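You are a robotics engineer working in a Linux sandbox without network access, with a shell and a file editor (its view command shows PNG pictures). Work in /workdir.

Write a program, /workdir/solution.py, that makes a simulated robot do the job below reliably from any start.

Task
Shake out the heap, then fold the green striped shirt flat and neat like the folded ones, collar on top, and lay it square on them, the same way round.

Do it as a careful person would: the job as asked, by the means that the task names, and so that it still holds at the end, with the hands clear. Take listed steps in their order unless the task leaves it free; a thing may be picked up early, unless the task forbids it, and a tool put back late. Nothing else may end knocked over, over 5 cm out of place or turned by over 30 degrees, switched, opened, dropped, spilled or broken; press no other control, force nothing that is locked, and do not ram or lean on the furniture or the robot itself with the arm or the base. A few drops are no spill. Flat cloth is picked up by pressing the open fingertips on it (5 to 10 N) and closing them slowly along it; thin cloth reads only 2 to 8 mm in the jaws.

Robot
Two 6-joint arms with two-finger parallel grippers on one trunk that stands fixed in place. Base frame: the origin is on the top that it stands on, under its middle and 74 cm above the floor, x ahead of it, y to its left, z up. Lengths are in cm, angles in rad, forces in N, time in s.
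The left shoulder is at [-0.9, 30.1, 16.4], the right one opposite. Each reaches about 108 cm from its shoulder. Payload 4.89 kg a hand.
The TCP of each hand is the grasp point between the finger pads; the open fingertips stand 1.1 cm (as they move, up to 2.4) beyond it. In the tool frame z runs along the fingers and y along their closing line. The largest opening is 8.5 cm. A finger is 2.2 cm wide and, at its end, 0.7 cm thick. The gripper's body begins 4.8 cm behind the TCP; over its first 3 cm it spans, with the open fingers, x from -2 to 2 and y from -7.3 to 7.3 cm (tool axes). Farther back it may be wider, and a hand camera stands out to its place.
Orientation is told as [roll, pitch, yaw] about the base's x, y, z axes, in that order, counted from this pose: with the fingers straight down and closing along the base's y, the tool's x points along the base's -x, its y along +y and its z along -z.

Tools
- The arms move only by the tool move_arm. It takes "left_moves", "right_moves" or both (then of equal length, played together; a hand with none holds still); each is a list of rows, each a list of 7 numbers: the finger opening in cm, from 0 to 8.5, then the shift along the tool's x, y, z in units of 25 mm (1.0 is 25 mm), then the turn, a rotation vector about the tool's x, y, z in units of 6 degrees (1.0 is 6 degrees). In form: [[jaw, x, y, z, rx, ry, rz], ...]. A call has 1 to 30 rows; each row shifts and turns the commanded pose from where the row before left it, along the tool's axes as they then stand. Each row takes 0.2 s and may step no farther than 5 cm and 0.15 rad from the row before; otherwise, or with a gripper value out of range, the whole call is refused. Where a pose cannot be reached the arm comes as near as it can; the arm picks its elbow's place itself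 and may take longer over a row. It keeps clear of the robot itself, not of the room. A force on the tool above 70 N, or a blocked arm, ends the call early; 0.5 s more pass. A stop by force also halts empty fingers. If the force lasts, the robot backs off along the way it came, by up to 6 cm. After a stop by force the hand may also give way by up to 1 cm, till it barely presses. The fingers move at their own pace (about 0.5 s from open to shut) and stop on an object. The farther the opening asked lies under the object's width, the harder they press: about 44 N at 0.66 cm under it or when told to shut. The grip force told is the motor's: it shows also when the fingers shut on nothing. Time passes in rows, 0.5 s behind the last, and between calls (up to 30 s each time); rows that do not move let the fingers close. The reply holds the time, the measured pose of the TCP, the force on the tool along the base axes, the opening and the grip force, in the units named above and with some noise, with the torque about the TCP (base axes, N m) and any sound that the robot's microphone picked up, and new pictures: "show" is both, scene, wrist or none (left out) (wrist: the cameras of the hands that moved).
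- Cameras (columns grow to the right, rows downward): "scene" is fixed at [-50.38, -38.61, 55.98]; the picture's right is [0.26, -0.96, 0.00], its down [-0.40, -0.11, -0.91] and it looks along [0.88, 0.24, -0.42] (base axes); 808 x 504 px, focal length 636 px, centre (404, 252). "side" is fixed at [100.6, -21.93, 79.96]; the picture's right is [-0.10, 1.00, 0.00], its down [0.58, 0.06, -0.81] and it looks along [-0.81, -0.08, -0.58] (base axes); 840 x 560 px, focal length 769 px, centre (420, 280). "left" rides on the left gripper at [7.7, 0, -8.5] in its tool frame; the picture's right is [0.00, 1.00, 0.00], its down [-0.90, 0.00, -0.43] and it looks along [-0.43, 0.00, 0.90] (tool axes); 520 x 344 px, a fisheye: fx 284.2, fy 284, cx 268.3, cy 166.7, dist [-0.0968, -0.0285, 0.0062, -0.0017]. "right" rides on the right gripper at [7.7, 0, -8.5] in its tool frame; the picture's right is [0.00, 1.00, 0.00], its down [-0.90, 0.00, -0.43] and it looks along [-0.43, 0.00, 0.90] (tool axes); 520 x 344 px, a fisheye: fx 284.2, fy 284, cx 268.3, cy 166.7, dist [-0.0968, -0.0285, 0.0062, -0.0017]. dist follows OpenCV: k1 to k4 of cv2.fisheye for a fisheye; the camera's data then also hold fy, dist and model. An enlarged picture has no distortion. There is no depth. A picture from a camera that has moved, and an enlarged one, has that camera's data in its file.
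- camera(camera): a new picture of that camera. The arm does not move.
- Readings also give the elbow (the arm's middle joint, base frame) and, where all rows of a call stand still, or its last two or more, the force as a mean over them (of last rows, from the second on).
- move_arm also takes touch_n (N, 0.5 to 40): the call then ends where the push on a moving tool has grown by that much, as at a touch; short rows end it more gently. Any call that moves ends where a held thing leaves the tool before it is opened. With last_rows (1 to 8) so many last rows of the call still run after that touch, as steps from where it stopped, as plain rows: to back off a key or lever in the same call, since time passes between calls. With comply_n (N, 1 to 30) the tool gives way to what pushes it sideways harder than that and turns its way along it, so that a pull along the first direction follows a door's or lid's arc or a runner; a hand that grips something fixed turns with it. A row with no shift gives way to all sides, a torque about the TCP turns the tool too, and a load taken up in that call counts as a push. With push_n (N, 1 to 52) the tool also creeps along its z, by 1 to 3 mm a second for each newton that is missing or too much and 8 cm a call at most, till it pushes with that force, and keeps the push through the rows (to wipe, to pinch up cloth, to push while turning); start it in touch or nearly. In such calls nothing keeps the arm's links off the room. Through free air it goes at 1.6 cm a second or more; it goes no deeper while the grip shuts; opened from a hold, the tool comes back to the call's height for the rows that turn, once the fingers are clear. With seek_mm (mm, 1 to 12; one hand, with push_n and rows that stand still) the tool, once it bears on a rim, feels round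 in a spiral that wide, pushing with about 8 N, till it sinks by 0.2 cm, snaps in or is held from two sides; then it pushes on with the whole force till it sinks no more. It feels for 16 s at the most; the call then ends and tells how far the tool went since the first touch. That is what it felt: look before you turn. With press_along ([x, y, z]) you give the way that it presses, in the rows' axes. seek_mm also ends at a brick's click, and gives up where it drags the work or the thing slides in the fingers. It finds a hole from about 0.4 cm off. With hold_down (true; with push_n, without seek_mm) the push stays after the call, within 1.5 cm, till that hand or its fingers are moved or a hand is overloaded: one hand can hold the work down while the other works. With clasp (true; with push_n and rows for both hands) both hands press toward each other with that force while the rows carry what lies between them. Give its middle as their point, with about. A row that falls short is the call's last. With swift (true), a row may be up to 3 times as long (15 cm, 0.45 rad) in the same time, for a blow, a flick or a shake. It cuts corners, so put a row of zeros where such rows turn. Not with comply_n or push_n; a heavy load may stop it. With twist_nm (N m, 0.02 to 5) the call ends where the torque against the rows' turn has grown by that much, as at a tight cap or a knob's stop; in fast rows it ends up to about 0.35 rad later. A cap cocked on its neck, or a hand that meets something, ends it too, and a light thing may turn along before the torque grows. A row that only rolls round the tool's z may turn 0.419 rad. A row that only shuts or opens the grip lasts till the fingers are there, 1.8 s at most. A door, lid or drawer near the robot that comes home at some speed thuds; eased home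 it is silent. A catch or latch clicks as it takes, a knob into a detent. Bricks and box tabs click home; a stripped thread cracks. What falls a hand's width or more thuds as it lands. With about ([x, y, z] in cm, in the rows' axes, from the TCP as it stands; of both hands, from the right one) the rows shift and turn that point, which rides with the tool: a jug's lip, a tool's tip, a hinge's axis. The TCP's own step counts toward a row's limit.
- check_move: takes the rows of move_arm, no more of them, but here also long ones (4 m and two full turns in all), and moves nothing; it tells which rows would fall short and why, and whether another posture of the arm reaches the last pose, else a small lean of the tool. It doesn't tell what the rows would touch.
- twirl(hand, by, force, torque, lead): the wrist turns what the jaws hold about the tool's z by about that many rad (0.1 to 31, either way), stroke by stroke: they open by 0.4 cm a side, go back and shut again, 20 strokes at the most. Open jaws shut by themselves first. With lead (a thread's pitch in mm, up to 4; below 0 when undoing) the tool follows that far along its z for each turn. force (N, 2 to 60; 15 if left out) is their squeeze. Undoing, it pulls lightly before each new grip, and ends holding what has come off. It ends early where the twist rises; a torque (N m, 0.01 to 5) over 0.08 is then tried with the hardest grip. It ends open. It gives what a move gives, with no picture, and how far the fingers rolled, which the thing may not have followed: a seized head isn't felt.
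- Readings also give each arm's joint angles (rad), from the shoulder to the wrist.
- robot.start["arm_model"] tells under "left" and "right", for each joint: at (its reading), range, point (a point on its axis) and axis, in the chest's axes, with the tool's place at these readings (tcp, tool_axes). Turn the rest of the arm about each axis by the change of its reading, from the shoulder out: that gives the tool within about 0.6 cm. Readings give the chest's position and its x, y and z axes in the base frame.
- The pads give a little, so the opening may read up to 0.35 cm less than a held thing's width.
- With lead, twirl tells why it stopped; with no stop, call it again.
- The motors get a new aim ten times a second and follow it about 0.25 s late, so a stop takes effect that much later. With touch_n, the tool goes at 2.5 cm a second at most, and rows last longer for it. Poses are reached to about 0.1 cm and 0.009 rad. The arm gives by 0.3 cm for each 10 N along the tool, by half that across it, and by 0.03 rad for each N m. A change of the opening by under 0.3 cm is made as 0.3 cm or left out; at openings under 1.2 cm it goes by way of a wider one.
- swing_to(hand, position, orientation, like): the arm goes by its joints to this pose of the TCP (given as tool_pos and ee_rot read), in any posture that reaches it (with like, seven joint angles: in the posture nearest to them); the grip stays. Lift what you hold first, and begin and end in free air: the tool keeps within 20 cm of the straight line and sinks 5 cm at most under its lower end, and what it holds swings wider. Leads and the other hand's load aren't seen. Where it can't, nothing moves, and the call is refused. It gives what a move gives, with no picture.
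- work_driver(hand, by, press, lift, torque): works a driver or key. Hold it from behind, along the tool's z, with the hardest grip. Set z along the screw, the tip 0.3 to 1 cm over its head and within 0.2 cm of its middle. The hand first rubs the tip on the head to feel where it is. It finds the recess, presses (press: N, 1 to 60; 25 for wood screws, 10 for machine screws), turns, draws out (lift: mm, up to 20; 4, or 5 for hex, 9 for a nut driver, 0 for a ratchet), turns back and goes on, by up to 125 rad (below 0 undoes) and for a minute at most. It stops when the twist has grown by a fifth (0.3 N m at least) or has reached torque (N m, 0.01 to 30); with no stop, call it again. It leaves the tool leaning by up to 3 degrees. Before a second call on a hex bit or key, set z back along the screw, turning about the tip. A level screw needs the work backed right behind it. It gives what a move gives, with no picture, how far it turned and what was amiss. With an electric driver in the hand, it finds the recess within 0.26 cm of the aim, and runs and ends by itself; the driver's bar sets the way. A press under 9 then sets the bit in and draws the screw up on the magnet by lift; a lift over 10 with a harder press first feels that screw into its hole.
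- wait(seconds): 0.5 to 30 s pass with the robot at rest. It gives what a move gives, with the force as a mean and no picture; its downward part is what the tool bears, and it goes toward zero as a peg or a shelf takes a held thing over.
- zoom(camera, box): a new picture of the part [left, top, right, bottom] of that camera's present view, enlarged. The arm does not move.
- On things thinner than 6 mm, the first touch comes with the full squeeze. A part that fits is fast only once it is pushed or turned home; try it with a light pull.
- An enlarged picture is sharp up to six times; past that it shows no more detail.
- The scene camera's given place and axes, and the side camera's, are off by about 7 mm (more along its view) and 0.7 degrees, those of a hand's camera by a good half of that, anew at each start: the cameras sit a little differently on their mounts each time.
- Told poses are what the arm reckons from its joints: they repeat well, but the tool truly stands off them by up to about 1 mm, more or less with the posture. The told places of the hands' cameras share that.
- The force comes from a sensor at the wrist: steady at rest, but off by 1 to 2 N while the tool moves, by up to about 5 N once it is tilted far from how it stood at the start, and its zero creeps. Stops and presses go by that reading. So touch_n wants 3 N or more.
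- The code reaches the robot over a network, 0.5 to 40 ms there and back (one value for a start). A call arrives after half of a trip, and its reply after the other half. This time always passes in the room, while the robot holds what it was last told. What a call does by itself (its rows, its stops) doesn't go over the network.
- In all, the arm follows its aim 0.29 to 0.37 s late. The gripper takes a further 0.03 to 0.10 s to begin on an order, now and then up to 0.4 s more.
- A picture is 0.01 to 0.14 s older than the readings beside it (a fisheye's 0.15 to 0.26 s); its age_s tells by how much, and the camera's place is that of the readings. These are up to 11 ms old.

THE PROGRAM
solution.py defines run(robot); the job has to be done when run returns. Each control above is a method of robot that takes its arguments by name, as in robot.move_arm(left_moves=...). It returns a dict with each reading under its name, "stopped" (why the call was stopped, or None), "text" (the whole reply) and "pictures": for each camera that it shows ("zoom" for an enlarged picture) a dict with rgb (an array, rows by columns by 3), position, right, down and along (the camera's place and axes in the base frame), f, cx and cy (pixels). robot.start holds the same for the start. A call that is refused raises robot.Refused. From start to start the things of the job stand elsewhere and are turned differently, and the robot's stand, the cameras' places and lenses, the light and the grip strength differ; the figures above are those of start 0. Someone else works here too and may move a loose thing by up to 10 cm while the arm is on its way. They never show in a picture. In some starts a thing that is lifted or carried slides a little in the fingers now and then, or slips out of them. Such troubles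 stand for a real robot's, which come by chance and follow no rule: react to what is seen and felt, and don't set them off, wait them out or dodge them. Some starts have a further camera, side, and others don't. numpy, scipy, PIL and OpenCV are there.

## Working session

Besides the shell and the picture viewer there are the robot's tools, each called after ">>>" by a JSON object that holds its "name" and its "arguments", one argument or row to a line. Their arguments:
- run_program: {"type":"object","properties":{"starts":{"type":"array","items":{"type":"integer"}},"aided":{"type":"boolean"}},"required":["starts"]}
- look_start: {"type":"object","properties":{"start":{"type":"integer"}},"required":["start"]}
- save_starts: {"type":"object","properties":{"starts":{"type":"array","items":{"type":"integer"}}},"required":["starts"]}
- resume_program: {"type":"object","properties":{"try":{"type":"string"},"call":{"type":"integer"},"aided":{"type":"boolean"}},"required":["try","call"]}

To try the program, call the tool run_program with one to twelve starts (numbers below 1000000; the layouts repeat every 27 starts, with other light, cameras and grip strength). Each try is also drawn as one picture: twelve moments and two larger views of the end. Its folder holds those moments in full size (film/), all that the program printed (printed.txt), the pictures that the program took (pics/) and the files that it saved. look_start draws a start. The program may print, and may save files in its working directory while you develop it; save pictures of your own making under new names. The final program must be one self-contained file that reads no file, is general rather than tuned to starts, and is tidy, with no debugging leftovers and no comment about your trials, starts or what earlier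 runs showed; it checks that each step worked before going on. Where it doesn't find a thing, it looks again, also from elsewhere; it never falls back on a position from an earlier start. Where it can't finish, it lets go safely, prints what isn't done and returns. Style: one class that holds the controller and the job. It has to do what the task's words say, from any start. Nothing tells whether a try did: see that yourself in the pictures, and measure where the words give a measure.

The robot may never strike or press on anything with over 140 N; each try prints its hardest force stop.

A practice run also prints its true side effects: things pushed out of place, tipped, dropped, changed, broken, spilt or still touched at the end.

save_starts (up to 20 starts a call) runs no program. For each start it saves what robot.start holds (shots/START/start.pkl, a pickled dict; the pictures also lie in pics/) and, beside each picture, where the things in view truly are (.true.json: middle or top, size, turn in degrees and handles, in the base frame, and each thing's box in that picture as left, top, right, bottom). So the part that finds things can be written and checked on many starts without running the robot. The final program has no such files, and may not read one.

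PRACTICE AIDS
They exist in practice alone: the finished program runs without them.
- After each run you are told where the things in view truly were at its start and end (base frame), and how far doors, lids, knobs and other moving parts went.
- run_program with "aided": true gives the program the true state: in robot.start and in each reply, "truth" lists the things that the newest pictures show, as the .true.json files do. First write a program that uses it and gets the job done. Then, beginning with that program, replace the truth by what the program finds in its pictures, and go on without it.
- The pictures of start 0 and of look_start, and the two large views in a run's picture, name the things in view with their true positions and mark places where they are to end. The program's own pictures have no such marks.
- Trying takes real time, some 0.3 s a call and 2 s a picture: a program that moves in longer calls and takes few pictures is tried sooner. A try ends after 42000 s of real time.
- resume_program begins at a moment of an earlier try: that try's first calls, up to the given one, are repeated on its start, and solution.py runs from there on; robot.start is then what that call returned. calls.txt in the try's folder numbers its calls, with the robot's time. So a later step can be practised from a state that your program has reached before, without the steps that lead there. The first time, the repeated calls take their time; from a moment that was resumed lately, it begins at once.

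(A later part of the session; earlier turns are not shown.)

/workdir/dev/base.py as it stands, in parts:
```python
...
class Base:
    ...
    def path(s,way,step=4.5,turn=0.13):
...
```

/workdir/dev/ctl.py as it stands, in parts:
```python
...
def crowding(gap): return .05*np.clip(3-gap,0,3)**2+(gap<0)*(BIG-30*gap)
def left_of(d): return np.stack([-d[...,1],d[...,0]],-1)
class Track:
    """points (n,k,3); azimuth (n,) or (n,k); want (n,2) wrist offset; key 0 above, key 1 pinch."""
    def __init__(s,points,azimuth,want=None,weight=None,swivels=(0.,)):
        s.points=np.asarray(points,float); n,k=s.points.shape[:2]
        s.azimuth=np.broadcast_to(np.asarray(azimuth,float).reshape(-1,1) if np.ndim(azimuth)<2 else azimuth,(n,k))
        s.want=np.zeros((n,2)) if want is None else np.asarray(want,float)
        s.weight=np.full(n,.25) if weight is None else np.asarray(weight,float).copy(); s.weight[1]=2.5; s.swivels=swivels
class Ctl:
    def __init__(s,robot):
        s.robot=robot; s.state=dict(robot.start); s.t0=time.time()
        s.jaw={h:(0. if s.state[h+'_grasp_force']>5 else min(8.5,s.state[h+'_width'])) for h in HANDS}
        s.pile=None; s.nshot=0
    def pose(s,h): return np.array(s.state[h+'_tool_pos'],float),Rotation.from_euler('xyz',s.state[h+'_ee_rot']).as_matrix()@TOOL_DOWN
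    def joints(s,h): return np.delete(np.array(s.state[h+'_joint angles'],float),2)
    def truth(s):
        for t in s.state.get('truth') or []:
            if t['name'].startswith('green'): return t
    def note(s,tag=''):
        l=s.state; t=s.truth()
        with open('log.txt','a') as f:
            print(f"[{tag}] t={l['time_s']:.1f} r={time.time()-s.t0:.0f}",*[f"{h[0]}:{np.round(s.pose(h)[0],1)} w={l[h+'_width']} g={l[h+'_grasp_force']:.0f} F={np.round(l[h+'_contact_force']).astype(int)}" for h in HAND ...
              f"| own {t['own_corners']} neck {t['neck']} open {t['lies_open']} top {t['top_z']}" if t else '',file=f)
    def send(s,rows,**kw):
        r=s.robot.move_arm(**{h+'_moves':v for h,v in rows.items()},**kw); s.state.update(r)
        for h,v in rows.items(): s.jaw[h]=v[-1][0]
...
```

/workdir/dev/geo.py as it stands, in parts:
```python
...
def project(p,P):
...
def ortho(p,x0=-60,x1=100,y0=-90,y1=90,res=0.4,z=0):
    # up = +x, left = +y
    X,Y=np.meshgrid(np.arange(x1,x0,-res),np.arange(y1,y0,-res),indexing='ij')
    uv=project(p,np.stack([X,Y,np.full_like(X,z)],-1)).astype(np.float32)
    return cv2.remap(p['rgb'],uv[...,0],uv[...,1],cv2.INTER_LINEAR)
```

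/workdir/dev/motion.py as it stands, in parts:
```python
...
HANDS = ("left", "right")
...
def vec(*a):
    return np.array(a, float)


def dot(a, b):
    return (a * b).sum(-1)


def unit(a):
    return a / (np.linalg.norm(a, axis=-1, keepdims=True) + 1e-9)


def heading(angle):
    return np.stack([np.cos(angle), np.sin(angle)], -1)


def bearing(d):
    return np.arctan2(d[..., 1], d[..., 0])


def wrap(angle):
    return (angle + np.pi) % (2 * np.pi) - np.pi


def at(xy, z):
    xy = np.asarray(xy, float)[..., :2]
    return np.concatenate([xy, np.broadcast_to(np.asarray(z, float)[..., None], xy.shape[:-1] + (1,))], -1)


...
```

View /workdir/dev/m1.jpg

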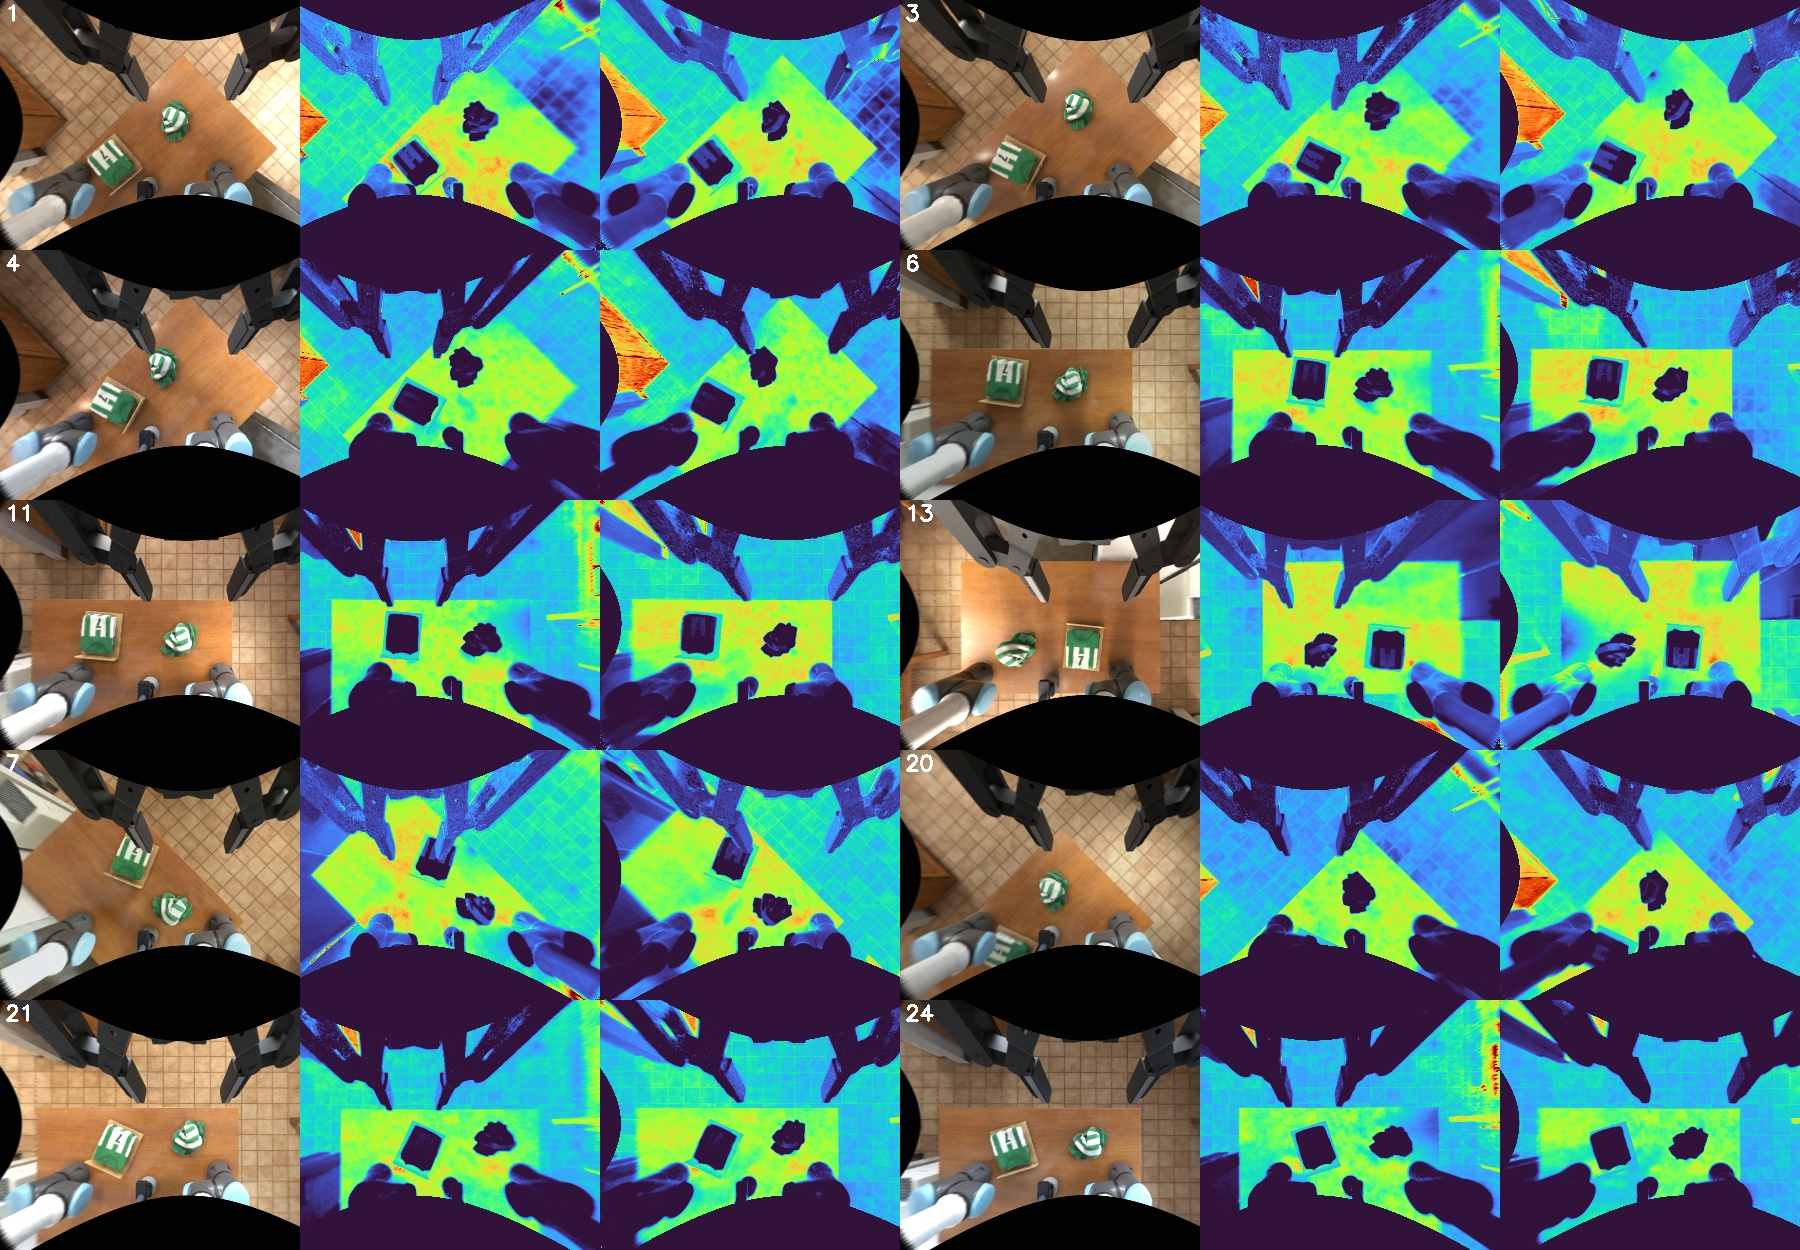

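```bash
cd /workdir; cat > /tmp/t.py <<'E'
import sys; sys.path.insert(0,'/workdir/dev')
from moves import *
def rect(f,c,a,z,r=25,res=.08):
    p=pickle.load(open(f,'rb')); g=np.arange(r,-r,-res); U,V=np.meshgrid(g,g,indexing='ij'); A=heading(np.radians(a)); B=left_of(A)
    uv=project(p,at(vec(*c)+U[...,None]*A+V[...,None]*B,z)).astype(np.float32); o=cv2.remap(p['rgb'],uv[...,0],uv[...,1],1)[...,::-1].copy()
    for k in range(-20,21,5):
        for j in range(-20,21,5): cv2.circle(o,(int((r-j)/res),int((r-k)/res)),3 if k==0 or j==0 else 1,(0,0,255),-1)
    return o
import glob
ims=[rect('/workdir/runs/011_start123/02_P2.pkl',(52.3,-26.5),143,.4),rect('/workdir/runs/010_start15/top.pkl',(46,-34.6),184,.4),rect('/workdir/runs/005_start12/left_wide.pkl',(19.4,18.8),179,5)]
cv2.imwrite('/workdir/dev/m1.jpg',np.hstack(ims))
E
python3 /tmp/t.py; grep -h "look P2" runs/011_start{69,123}/log.txt | cut -c1-200
```

```text
[look P2] t=46.2 r=2417  | own [[30.5, -39.3, 0.8], [38.9, -8.5, 1.2], [66.4, -8.2, 0.6], [56.9, -51.7, 0.1]] neck [70.8, -32.7, 0.2] open 0.88 top 2.5
[look P2] t=43.6 r=2351  | own [[56.6, -50.1, 0.2], [76.7, -25.5, 0.2], [57.5, -0.6, 1.0], [32.7, -35.3, 0.1]] neck [35.5, -13.1, 0.5] open 0.9 top 2.9
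```

View /workdir/dev/m1.jpg

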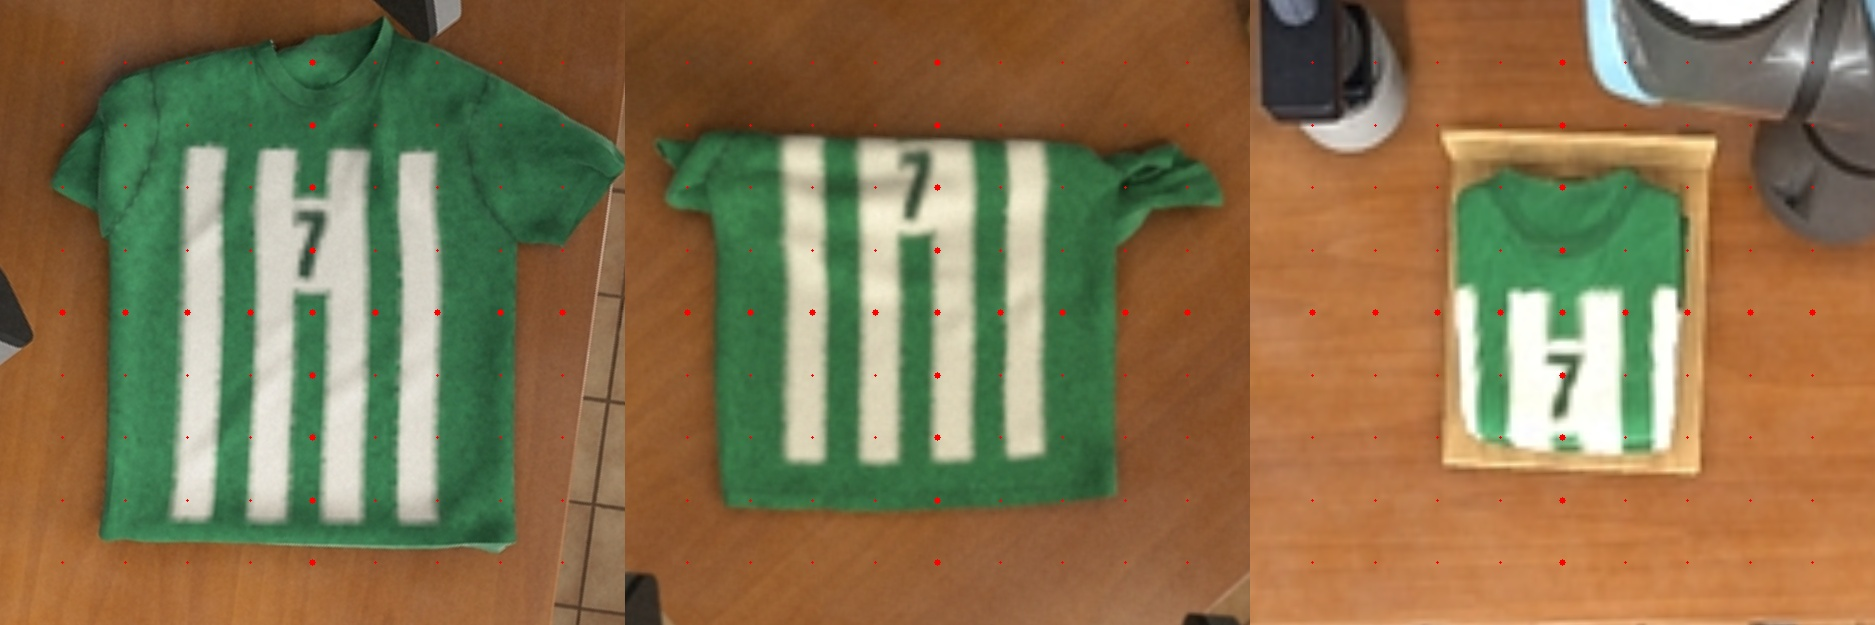

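```bash
cd /workdir; mkdir -p src; python3 - <<'E'
m=open('dev/motion.py').read()
m=m[m.index('HANDS = '):]
head='''"""Shake out a striped shirt, fold it and lay it on the pile of folded ones.

The shirt is lifted by two tips of the heap, shaken and laid down. It is taken again by the hem and spread face up.
Each side is tucked under along an outer stripe. Then both hands pinch the strip across its middle and lay it, doubled,
on the pile. A look from above after every step decides what comes next. Lengths are in cm, angles in rad.
"""
import itertools
from types import SimpleNamespace

import cv2
import numpy as np
from scipy import ndimage, optimize
from scipy.spatial.transform import Rotation

# The robot. The left arm is the mirror image of the right one.
'''
open('src/a_geometry.py','w').write(head+m+'''

def left_of(d):
    return np.stack([-d[..., 1], d[..., 0]], -1)


def place(frame, uv):
    """Points given along and across a frame (origin, axis), in the base frame."""
    uv = np.asarray(uv, float)
    return frame[0] + uv[..., :1] * frame[1] + uv[..., 1:] * left_of(frame[1])


def local(frame, xy):
    d = xy[..., :2] - frame[0]
    return np.stack([dot(d, frame[1]), dot(d, left_of(frame[1]))], -1)


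def outside(frame, half, xy):
    """How far points lie outside a rectangle; below zero inside it."""
    return (np.abs(local(frame, xy)) - half).max(-1)


def excess(x):
    return np.clip(x, 0, None)
''')
E
cat > src/b_vision.py <<'E'


# The shirt: u runs from the hem to the collar, v across. Frames of folded shirts stand in their middle.
LENGTH, HALF_WIDTH, SIDE_FOLD, HALF_FOLD = 42.8, 16.1, 8.9, 20.4
STRIPE_FROM, STRIPE_TO, STRIPE_PITCH, STRIPE_WIDTH = 3.6, 33.4, 5.93, 3.2
FOLDED, BOARD, PILE_TOP = vec(11.4, 9.4), vec(13.5, 11.3), 5.0
CELL = 0.25


def grid(u0, u1, v0, v1, step):
    return np.stack(np.meshgrid(np.arange(u0, u1, step), np.arange(v0, v1, step), indexing="ij"), -1)


def front_print(u, v):
    """1 where the shirt's front is white, -1 where it is green, 0 on the number."""
    stripe = (np.abs(np.abs(v) % STRIPE_PITCH - STRIPE_PITCH / 2) < STRIPE_WIDTH / 2) & (np.abs(v) < 2 * STRIPE_PITCH)
    white = stripe & (u > STRIPE_FROM) & (u < STRIPE_TO)
    return np.where((np.abs(v) < 1.4) & (np.abs(u - 25.5) < 3.8), 0.5, 2.0 * white - 1)


def pattern(uv, **layers):
    """Sample points with a weight for each layer of a top view; a perfect match scores 1."""
    total = sum(np.abs(w).sum() for w in layers.values())
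    return SimpleNamespace(uv=uv.reshape(-1, 2), layers={k: w.ravel() / total for k, w in layers.items()})


def front_pattern(half_width):
    uv = grid(1.25, 40.5, 0.25 - half_width, half_width, 0.5)
    u, v = uv[..., 0], uv[..., 1]
    return pattern(uv, tone=front_print(u, v) * np.where(np.abs(v) < 8, 1, 0.5 * (u < 36)))


def hem_pattern():
    uv = grid(-3.75, 12, -19.75, 20, 0.5)
    u, v = uv[..., 0], np.abs(uv[..., 1])
    inside, around = (u > 0.8) & (v < 14.8), (u < -0.8) | (v > 17)
    return pattern(uv, cloth=inside * np.where((u < 4) | (v > 11.5), 1, 0.1) - 1.0 * around,
                   tone=-1.0 * (inside & (u < 2.5)))


def folded_pattern():
    uv = grid(-13.75, 14, -11.75, 12, 0.5)
    u, v = uv[..., 0], uv[..., 1]
    inside, around = (np.abs(u + 0.5) < 10) & (np.abs(v) < 8.5), (np.abs(uv) > FOLDED + 0.7).any(-1)
    return pattern(uv, tone=front_print(u + LENGTH - FOLDED[0], v) * inside, cloth=-1.0 * around)


FRONT, STRIP, HEM, PACKAGE = front_pattern(15), front_pattern(8), hem_pattern(), folded_pattern()


def project(picture, points):
    d = points - np.asarray(picture["position"])
    x, y, z = (d @ np.asarray(picture[k]) for k in ("right", "down", "along"))
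    r = np.hypot(x, y) + 1e-9
    angle = np.arctan2(r, z)
    if picture.get("model") == "fisheye":
        radius = angle * np.polyval([*picture["dist"][::-1], 1], angle ** 2)
    else:
        radius = np.tan(np.minimum(angle, 1.2))
    scale = np.where(angle < 1.2, radius, 99) / r
    return picture["cx"] + picture["f"] * x * scale, picture["cy"] + picture.get("fy", picture["f"]) * y * scale


def top_view(picture, centre, half, z, cell=CELL):
    """The picture drawn on the level plane at height z and sorted by colour."""
    xy = centre + grid(-half, half, -half, half, cell)
    u, v = project(picture, at(xy, z))
    rgb = cv2.remap(cv2.GaussianBlur(picture["rgb"], (0, 0), 0.7), u.astype(np.float32), v.astype(np.float32),
                    cv2.INTER_LINEAR)
    r, g, b = np.moveaxis(np.log(rgb + 3.0), -1, 0)
    green = ndimage.binary_opening((g - r > 0.22) & (g > b), iterations=int(0.3 / cell) + 1)
    level = np.median(g[green]) if green.any() else np.inf
    white = ~green & (r - b < 0.5) & (r - b > -0.3) & (g > level - 0.1)
    white &= ndimage.distance_transform_edt(~green) * cell < 4
    view = SimpleNamespace(xy=xy, cell=cell, z=z, eye=np.asarray(picture["position"], float), warmth=r - b, light=r,
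                           green=green, white=white)
    return keep_only(view, ndimage.binary_fill_holes(ndimage.binary_opening(green | white, iterations=2)))


def keep_only(view, mask):
    view.mask, view.points = mask, view.xy[mask]
    view.cloth = 2.0 * mask - 1
    view.tone = (1.0 * view.white - view.green) * mask
    return view


def blobs(view, least):
    """Connected pieces of cloth with at least so much green in them, the largest first."""
    labels, n = ndimage.label(view.mask)
    area = np.bincount(labels[view.green & view.mask], minlength=n + 1) * view.cell ** 2
    return [labels == k for k in np.argsort(-area) if k and area[k] >= least]


def sample(view, layer, xy):
    return ndimage.map_coordinates(layer, np.moveaxis((xy - view.xy[0, 0]) / view.cell, -1, 0), order=1, mode="nearest")


def agreement(view, shape, frame):
    xy = place(frame, shape.uv)
    return sum(sample(view, getattr(view, name), xy) @ w for name, w in shape.layers.items())


def match(view, shape):
    """The frame in which a pattern fits the view best, and its score."""
    skip = int(round(0.5 / view.cell))
    maps = {name: getattr(view, name)[::skip, ::skip].astype(np.float32) for name in shape.layers}
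    middle = shape.uv.mean(0)
    reach = int(np.linalg.norm(shape.uv - middle, axis=1).max() * 2) + 2
    found = []
    for angle in np.radians(np.arange(0, 360, 5)):
        cells = np.round(2 * place((0, heading(angle)), shape.uv - middle)).astype(int) + reach
        score = 0
        for name, w in shape.layers.items():
            kernel = np.zeros((2 * reach + 1,) * 2, np.float32)
            np.add.at(kernel, tuple(cells.T), w)
            score = score + cv2.filter2D(maps[name], -1, kernel, borderType=cv2.BORDER_REPLICATE)
        i, j = np.unravel_index(score.argmax(), score.shape)
        found.append((score[i, j], *view.xy[i * skip, j * skip], 20 * angle))

    def frame(x):
        return place((x[:2], heading(x[2] / 20)), -middle), heading(x[2] / 20)

    x = np.array(max(found)[1:])
    best = optimize.minimize(lambda x: -agreement(view, shape, frame(x)), x, method="Nelder-Mead",
                             options=dict(initial_simplex=x + np.vstack([np.zeros(3), 0.6 * np.eye(3)]), xatol=0.03))
    return frame(best.x), -best.fun


def on_stripe(view, frame, u, v):
    """Where the point (u, v) of the shirt lies, corrected by the stripes next to it."""
    near = np.clip(u, STRIPE_FROM + 3, STRIPE_TO - 3)
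    uv = grid(near - 2.5, near + 2.6, v - 4.5, v + 4.6, 0.25)
    shifts = np.arange(-2, 2.1, 0.1)
    scores = [(sample(view, view.tone, place(frame, uv + (0, s))) * front_print(uv[..., 0], uv[..., 1])).mean()
              for s in shifts]
    return place(frame, (u, v + shifts[np.argmax(scores - 0.02 * shifts ** 2)]))


def farthest_tips(points):
    """Pairs of far apart corners of an outline, the farthest first."""
    hull = cv2.convexHull(points.astype(np.float32))[:, 0].astype(float)
    pairs = []
    for pair in sorted(itertools.combinations(hull, 2), key=lambda p: -np.linalg.norm(p[0] - p[1])):
        pair = np.array(pair)
        if all(min(np.abs(pair - p).max(), np.abs(pair[::-1] - p).max()) > 4 for p in pairs):
            pairs.append(pair)
    return pairs[:6]


def inside_tip(points, tip, depth):
    """A point this far in from a tip of the cloth, in the middle of the cloth there."""
    return tip + depth * unit(points[np.linalg.norm(points - tip, axis=1) < 2 * depth].mean(0) - tip)


def fit_table(views):
    """The rectangle that best covers the wood colour around the robot: its frame and half sizes."""
    xy = views[0].xy
    near = np.linalg.norm(xy - (20, 0), axis=-1) < 30
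    votes = []
    for view in views:
        wood = np.percentile(view.warmth[near], 70)
        seen = (view.warmth > 0.35) & (view.light > 3.8) | (view.light > 5.2) & ~view.mask
        votes.append(np.where(seen, np.clip(view.warmth - wood + 0.28, -0.15, 0.15), np.nan))
    vote = np.nan_to_num(np.fmax(*votes), nan=-0.004)
    edges, best = np.arange(-130, 131), (-np.inf,)
    for angle in np.radians(np.arange(0, 90, 1.0)):
        u, v = local((0, heading(angle)), xy).reshape(-1, 2).T
        votes = np.histogram2d(u, v, (edges, edges), weights=vote.ravel())[0]
        box = np.array([[110, 150], [110, 150]])
        for k in (0, 1) * 4:
            total = np.r_[0, np.moveaxis(votes, k, 0)[:, slice(*box[1 - k])].sum(1).cumsum()]
            box[k] = total[:126].argmin(), 135 + total[135:].argmax()
        score = total[box[1, 1]] - total[box[1, 0]]
        if score > best[0]:
            best = score, (place((0, heading(angle)), edges[box].mean(1)), heading(angle)), np.diff(box).ravel() / 2
    return best[1:]
E
cat > /tmp/t.py <<'E'
import pickle,glob,json,time
exec(open('/workdir/src/a_geometry.py').read()+open('/workdir/src/b_vision.py').read())
L=json.load(open('/workdir/dev/layouts.json')); ims=[]
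import sys; sys.path.insert(0,'/workdir/dev'); from geo import ortho
for n in range(27):
    d=glob.glob(f'/workdir/runs/00[567]_start{n}')[0]; t0=time.time()
    pics=[pickle.load(open(d+f'/{h}_fish.pkl','rb')) for h in HANDS]
    fr,half=fit_table([top_view(p,vec(30,0),90,0,1.) for p in pics])
    best=max((match(top_view(p,vec(25,0),55,PILE_TOP,.5),PACKAGE) for p in pics),key=lambda m:m[1])
    c,a=best[0]; tr=L[str(n)]['pile']
    print(n,half*2,round(np.degrees(bearing(fr[1]))),'pile',c.round(1),round(np.degrees(bearing(a))),round(best[1],2),tr and ((c-tr[0]).round(1),round(np.degrees(wrap(bearing(a)-np.radians(tr[1]+90))))),round(time.time()-t0,1))
    L[str(n)]['table']=[fr[0].tolist(),fr[1].tolist(),half.tolist()]; L[str(n)]['seen_pile']=[c.tolist(),a.tolist()]
    o=ortho(pics[1],-50,110,-90,90,.9,0)[...,::-1].copy(); P=place(fr,half*np.array([[1,1],[1,-1],[-1,-1],[-1,1]]))
    cv2.polylines(o,[np.stack([(90-P[:,1])/.9,(110-P[:,0])/.9],1).astype(np.int32)],True,(255,0,0),1); cv2.putText(o,str(n),(3,14),0,.5,(255,255,255),1); ims.append(o)
for n in ('18','20'): L[n]['seen_pile']=[[-8.5,24] if n=='18' else [-7.5,22.5],heading(np.radians(247)).tolist()]
json.dump(L,open('/workdir/dev/layouts.json','w'))
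cv2.imwrite('/workdir/dev/m1.jpg',np.vstack([np.hstack(ims[i:i+9]) for i in (0,9,18)]))
E
python3 /tmp/t.py
```

```text
0 [110. 186.] 27 pile [41.2 12.1] 145 0.91 (array([0.8, 0.2]), 1) 0.8
1 [ 80. 112.] 45 pile [14.5 21. ] -139 0.91 None 0.8
2 [ 80. 121.] 1 pile [ 21.2 -19.3] -8 0.88 (array([-1.2,  0.2]), 2) 0.8
3 [ 80. 121.] 45 pile [14.6 19.2] -116 0.9 None 0.8
4 [ 80. 116.] 44 pile [19.5 20.9] -117 0.9 None 0.8
5 [121.  55.] 89 pile [20.3 20.2] -165 0.9 (array([ 1. , -0.2]), 0) 0.8
6 [ 76. 119.] 0 pile [33.2 24.2] 173 0.9 (array([ 1. , -0.2]), 0) 0.8
7 [106.  81.] 45 pile [44.1  8.5] 158 0.83 (array([-0.4, -1.1]), -1) 0.8
8 [167. 121.] 46 pile [14.3 18.5] -125 0.92 None 0.8
9 [171. 119.] 47 pile [13.5 20. ] -139 0.9 None 0.8
10 [166. 123.] 45 pile [25.1 13.7] -147 0.93 (array([0.5, 0.5]), 1) 0.8
11 [ 67. 120.] 0 pile [30.7 28. ] 176 0.9 (array([ 0.8, -0.1]), 0) 0.7
12 [ 76. 120.] 0 pile [19.7 18.8] 180 0.91 (array([ 0.3, -0. ]), 1) 0.8
13 [ 80. 120.] 1 pile [ 21.5 -19. ] -5 0.88 (array([-0.5,  0. ]), 0) 0.7
14 [169. 182.] 49 pile [18.6 14.2] -152 0.89 None 0.8
15 [ 80. 118.] 44 pile [25.9  5.7] -140 0.9 (array([0.9, 0.4]), 0) 0.8
16 [165. 128.] 46 pile [21.8  9.4] -136 0.9 (array([0.2, 0.9]), -1) 0.8
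17 [135.  80.] 89 pile [ 23.6 -19.7] -21 0.9 (array([-0.6, -0. ]), 0) 0.8
18 [136.  61.] 83 pile [-10.6  23.8] -110 0.63 None 0.8
19 [120.  78.] 89 pile [22.6 17.8] 156 0.87 (array([ 0.2, -0. ]), 0) 0.8
20 [79. 69.] 45 pile [-8.4 23.3] -109 0.66 None 0.7
21 [122.  77.] 75 pile [23. 18.] 157 0.9 None 0.7
22 [ 80. 112.] 44 pile [18.1 17.7] -128 0.89 None 0.8
23 [ 76. 120.] 0 pile [29.8 23.8] -177 0.9 (array([0.3, 0.3]), 0) 0.8
24 [ 94. 181.] 27 pile [23.5 21.1] -161 0.92 None 0.8
25 [ 79. 118.] 44 pile [17.2 14.1] -130 0.9 (array([0.6, 0.5]), 0) 0.8
26 [121.  75.] 89 pile [31.2 25.7] -164 0.91 (array([0.7, 0.4]), 0) 0.8
```

View /workdir/dev/m1.jpg

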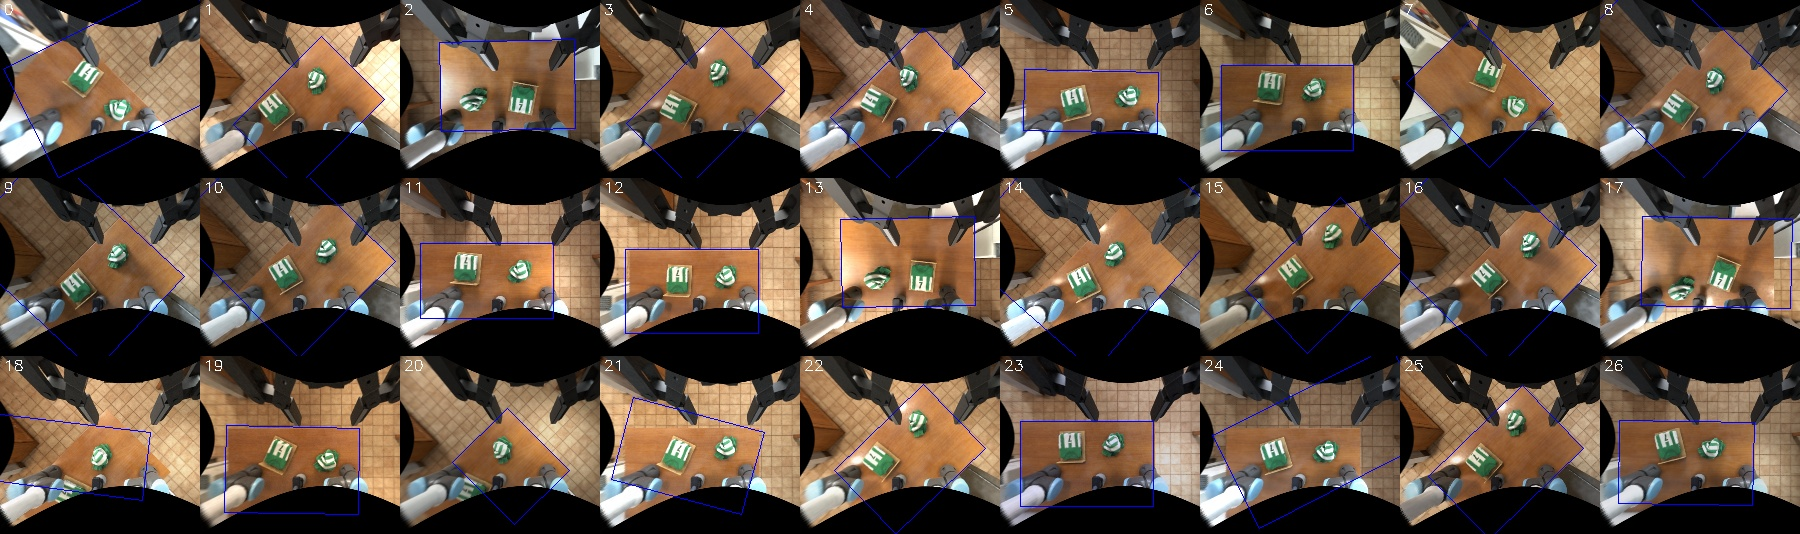

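```bash
cd /workdir; ls; ls src dev runs | head -100; cat src/a_geometry.py
```

```text
dev
pics
runs
shots
solution.py
src
start0
dev:
__pycache__
base.py
batch3.py
ctl.py
ctl_old.py
geo.py
kin.py
layouts.json
log.py
m1.jpg
m2.jpg
mock.py
mont.py
motion.py
moves.py
show.py
stages.py

runs:
003_start12
004_start2
005_start0
005_start1
005_start10
005_start11
005_start12
005_start3
005_start4
005_start5
005_start6
005_start7
005_start8
005_start9
006_start13
006_start14
006_start15
006_start16
006_start17
006_start18
006_start19
006_start2
006_start20
006_start21
006_start22
006_start23
007_start24
007_start25
007_start26
008_start123
008_start15
008_start150
008_start42
008_start69
008_start96
009_start1
009_start12
009_start14
009_start15
009_start16
009_start25
010_start123
010_start15
010_start150
010_start42
010_start69
010_start96
011_start123
011_start15
011_start150
011_start42
011_start69
011_start96

src:
a_geometry.py
b_vision.py
"""Shake out a striped shirt, fold it and lay it on the pile of folded ones.

The shirt is lifted by two tips of the heap, shaken and laid down. It is taken again by the hem and spread face up.
Each side is tucked under along an outer stripe. Then both hands pinch the strip across its middle and lay it, doubled,
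on the pile. A look from above after every step decides what comes next. Lengths are in cm, angles in rad.
"""
import itertools
from types import SimpleNamespace

import cv2
import numpy as np
from scipy import ndimage, optimize
from scipy.spatial.transform import Rotation

# The robot. The left arm is the mirror image of the right one.
HANDS = ("left", "right")
UP = np.array([0.0, 0.0, 1.0])
TOOL_DOWN = np.diag([-1.0, 1.0, -1.0])
MIRROR = {"left": np.array([1.0, -1.0, 1.0]), "right": np.ones(3)}
BASE = np.array([6.0, -42.0, 16.39])
UPPER_ARM, FOREARM, WRIST_SIDE, WRIST_LINK, TOOL_LENGTH, ARM_SIDE = 42.5, 39.2, 12.7, 10.0, 24.2, 13.4
JOINT_LOW = np.array([-2.9, -1.6, 0.25, -1.08, 0.3, -2.97])
JOINT_HIGH = np.array([2.9, 1.9, 2.8, 4.7, 2.84, 2.97])
LINKS = ("base", "shoulder", "upper", "elbow", "fore", "wrist1", "wrist2", "wrist3", "camera", "knuckles", "fingers")
RADII = np.array([9.5, 9.0, 8.0, 8.0, 5.0, 4.7, 4.7, 4.5, 2.7, 2.3, 1.9])
POST = np.array([[[0, 0, 0], [0, 0, 4]], [[-9, 0, 10], [8, 0, 10]], [[0, 0, 10], [-16, 0, 80]]], float)
POST_RADII = np.array([5.0, 3.0, 3.0])


def vec(*a):
    return np.array(a, float)


def dot(a, b):
    return (a * b).sum(-1)


def unit(a):
    return a / (np.linalg.norm(a, axis=-1, keepdims=True) + 1e-9)


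def heading(angle):
    return np.stack([np.cos(angle), np.sin(angle)], -1)


def bearing(d):
    return np.arctan2(d[..., 1], d[..., 0])


def wrap(angle):
    return (angle + np.pi) % (2 * np.pi) - np.pi


def at(xy, z):
    xy = np.asarray(xy, float)[..., :2]
    return np.concatenate([xy, np.broadcast_to(np.asarray(z, float)[..., None], xy.shape[:-1] + (1,))], -1)


def turned(v, axis, angle):
    c, s = np.cos(angle)[..., None], np.sin(angle)[..., None]
    return v * c + np.cross(axis, v) * s + axis * dot(axis, v)[..., None] * (1 - c)


def tip_reach(jaw):
    """How far the fingertips stand beyond the TCP at this opening."""
    return 2.4 - 5.7 * (1 - np.sqrt(1 - ((np.asarray(jaw) / 2 - 0.52) / 5.7) ** 2))


def tool_axes(azimuth, lean=0.0, roll=0.0, flip=1.0):
    """Fingers down and closing along the azimuth; lean tilts about the closing line, roll moves the wrist along it."""
    azimuth, lean, roll, flip = np.broadcast_arrays(*(np.asarray(a, float) for a in (azimuth, lean, roll, flip)))
    y = at(heading(azimuth), 0.0)
    ridge = np.cross(UP, y)
    z = turned(turned(-UP + 0 * y, y, lean), ridge, roll)
    y = turned(y, ridge, roll) * flip[..., None]
    return np.stack([np.cross(y, z), y, z], -1)


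def inverse(hand, p, R):
    """Joint angles (elbow up) for TCP poses, and how far each pose is inside the arm's range."""
    m = MIRROR[hand]
    p, tx, tz = np.broadcast_arrays(p * m, R[..., 0] * m, R[..., 2] * m)
    w3 = p - TOOL_LENGTH * tz - BASE
    r = np.hypot(w3[..., 0], w3[..., 1])
    q1 = wrap(bearing(w3) - np.arcsin(np.clip(ARM_SIDE / r, -1, 1)))
    f = at(heading(q1), 0.0)
    side = np.cross(UP, f)
    pitch = np.arctan2(-dot(tz, f), -tz[..., 2])
    e = np.cos(pitch)[..., None] * f - np.sin(pitch)[..., None] * UP
    w1 = w3 - WRIST_LINK * e
    a, b = dot(w1, f), w1[..., 2]
    c3 = (a * a + b * b - UPPER_ARM ** 2 - FOREARM ** 2) / (2 * UPPER_ARM * FOREARM)
    q3 = np.arccos(np.clip(c3, -1, 1))
    q2 = np.arctan2(a, b) - np.arctan2(FOREARM * np.sin(q3), UPPER_ARM + FOREARM * np.cos(q3))
    q5 = np.arccos(np.clip(dot(tz, side), -1, 1))
    q6 = np.arctan2(dot(tx, np.cross(e, tz)), -dot(tx, e))
    q = np.stack([q1, q2, q3, q2 + q3 - pitch, q5, q6], -1)
    room = np.minimum(30 * np.minimum(q - JOINT_LOW, JOINT_HIGH - q).min(-1), r - ARM_SIDE - 2.5)
    return q, room


def forward(hand, q):
    """TCP position, tool axes and the end points of the capsules around the links."""
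    q1, q2, q3, q4, q5, q6 = (q[..., i:i + 1] for i in range(6))
    f = at(heading(q[..., 0]), 0.0)
    side = np.cross(UP, f)
    b = BASE + 0 * f
    elbow = b + UPPER_ARM * (np.sin(q2) * f + np.cos(q2) * UP)
    w1 = elbow + FOREARM * (np.sin(q2 + q3) * f + np.cos(q2 + q3) * UP) + (ARM_SIDE - WRIST_SIDE) * side
    pitch = q2 + q3 - q4
    e = np.cos(pitch) * f - np.sin(pitch) * UP
    w2 = w1 + WRIST_SIDE * side
    w3 = w2 + WRIST_LINK * e
    tz = -(np.sin(pitch) * f + np.cos(pitch) * UP) * np.sin(q5) + side * np.cos(q5)
    tx = -e * np.cos(q6) + np.cross(e, tz) * np.sin(q6)
    ty = np.cross(tz, tx)
    p = w3 + TOOL_LENGTH * tz
    ends = [(b - 14 * UP, b + UP), (b, b + 14.5 * side), (b + 13.8 * side, elbow + 13.8 * side),
            (elbow + 14.5 * side, elbow + side), (elbow + 0.7 * side, w1), (w1 - 1.5 * side, w2),
            (w2 - 1.5 * e, w3), (w3 - 1.5 * tz, p - 11 * tz), (p - 9 * tz + 7 * tx, p - 10 * tz - 5 * tx),
            (p - 5.5 * tz - 3.5 * ty, p - 5.5 * tz + 3.5 * ty), (p - 5 * tz, p + tz)]
    m = MIRROR[hand]
    tx, tz = tx * m, tz * m
    return p * m, np.stack([tx, np.cross(tz, tx), tz], -1), np.stack([np.stack(c, -2) for c in ends], -3) * m


def capsule_gap(a, ra, b, rb):
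    """Smallest gap between two sets of capsules (..., n, 2, 3)."""
    a, b = a[..., :, None, :, :].astype(np.float32), b[..., None, :, :, :].astype(np.float32)
    mul = lambda x, y: np.einsum("...i,...i->...", x, y)
    u, v, w = a[..., 1, :] - a[..., 0, :], b[..., 1, :] - b[..., 0, :], a[..., 0, :] - b[..., 0, :]
    uu, uv, vv, uw, vw = mul(u, u), mul(u, v), mul(v, v), mul(u, w), mul(v, w)
    s = np.clip((uv * vw - vv * uw) / (uu * vv - uv * uv + 1e-2), 0, 1)
    t = np.clip((uv * s + vw) / vv, 0, 1)
    s = np.clip((uv * t - uw) / uu, 0, 1)
    d = w + s[..., None] * u - t[..., None] * v
    return (np.sqrt(mul(d, d)) - ra[:, None] - rb).min((-1, -2))


def self_gap(links):
    """Gap of one arm to its own shoulder and to the post."""
    return np.minimum(capsule_gap(links[..., 6:, :, :], RADII[6:], links[..., :3, :, :], RADII[:3]),
                      capsule_gap(links[..., 3:, :, :], RADII[3:], POST, POST_RADII))


def mutual_gap(a, b):
    return capsule_gap(a, RADII, b, RADII)


def left_of(d):
    return np.stack([-d[..., 1], d[..., 0]], -1)


def place(frame, uv):
    """Points given along and across a frame (origin, axis), in the base frame."""
    uv = np.asarray(uv, float)
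    return frame[0] + uv[..., :1] * frame[1] + uv[..., 1:] * left_of(frame[1])


def local(frame, xy):
    d = xy[..., :2] - frame[0]
    return np.stack([dot(d, frame[1]), dot(d, left_of(frame[1]))], -1)


def outside(frame, half, xy):
    """How far points lie outside a rectangle; below zero inside it."""
    return (np.abs(local(frame, xy)) - half).max(-1)


def excess(x):
    return np.clip(x, 0, None)
```

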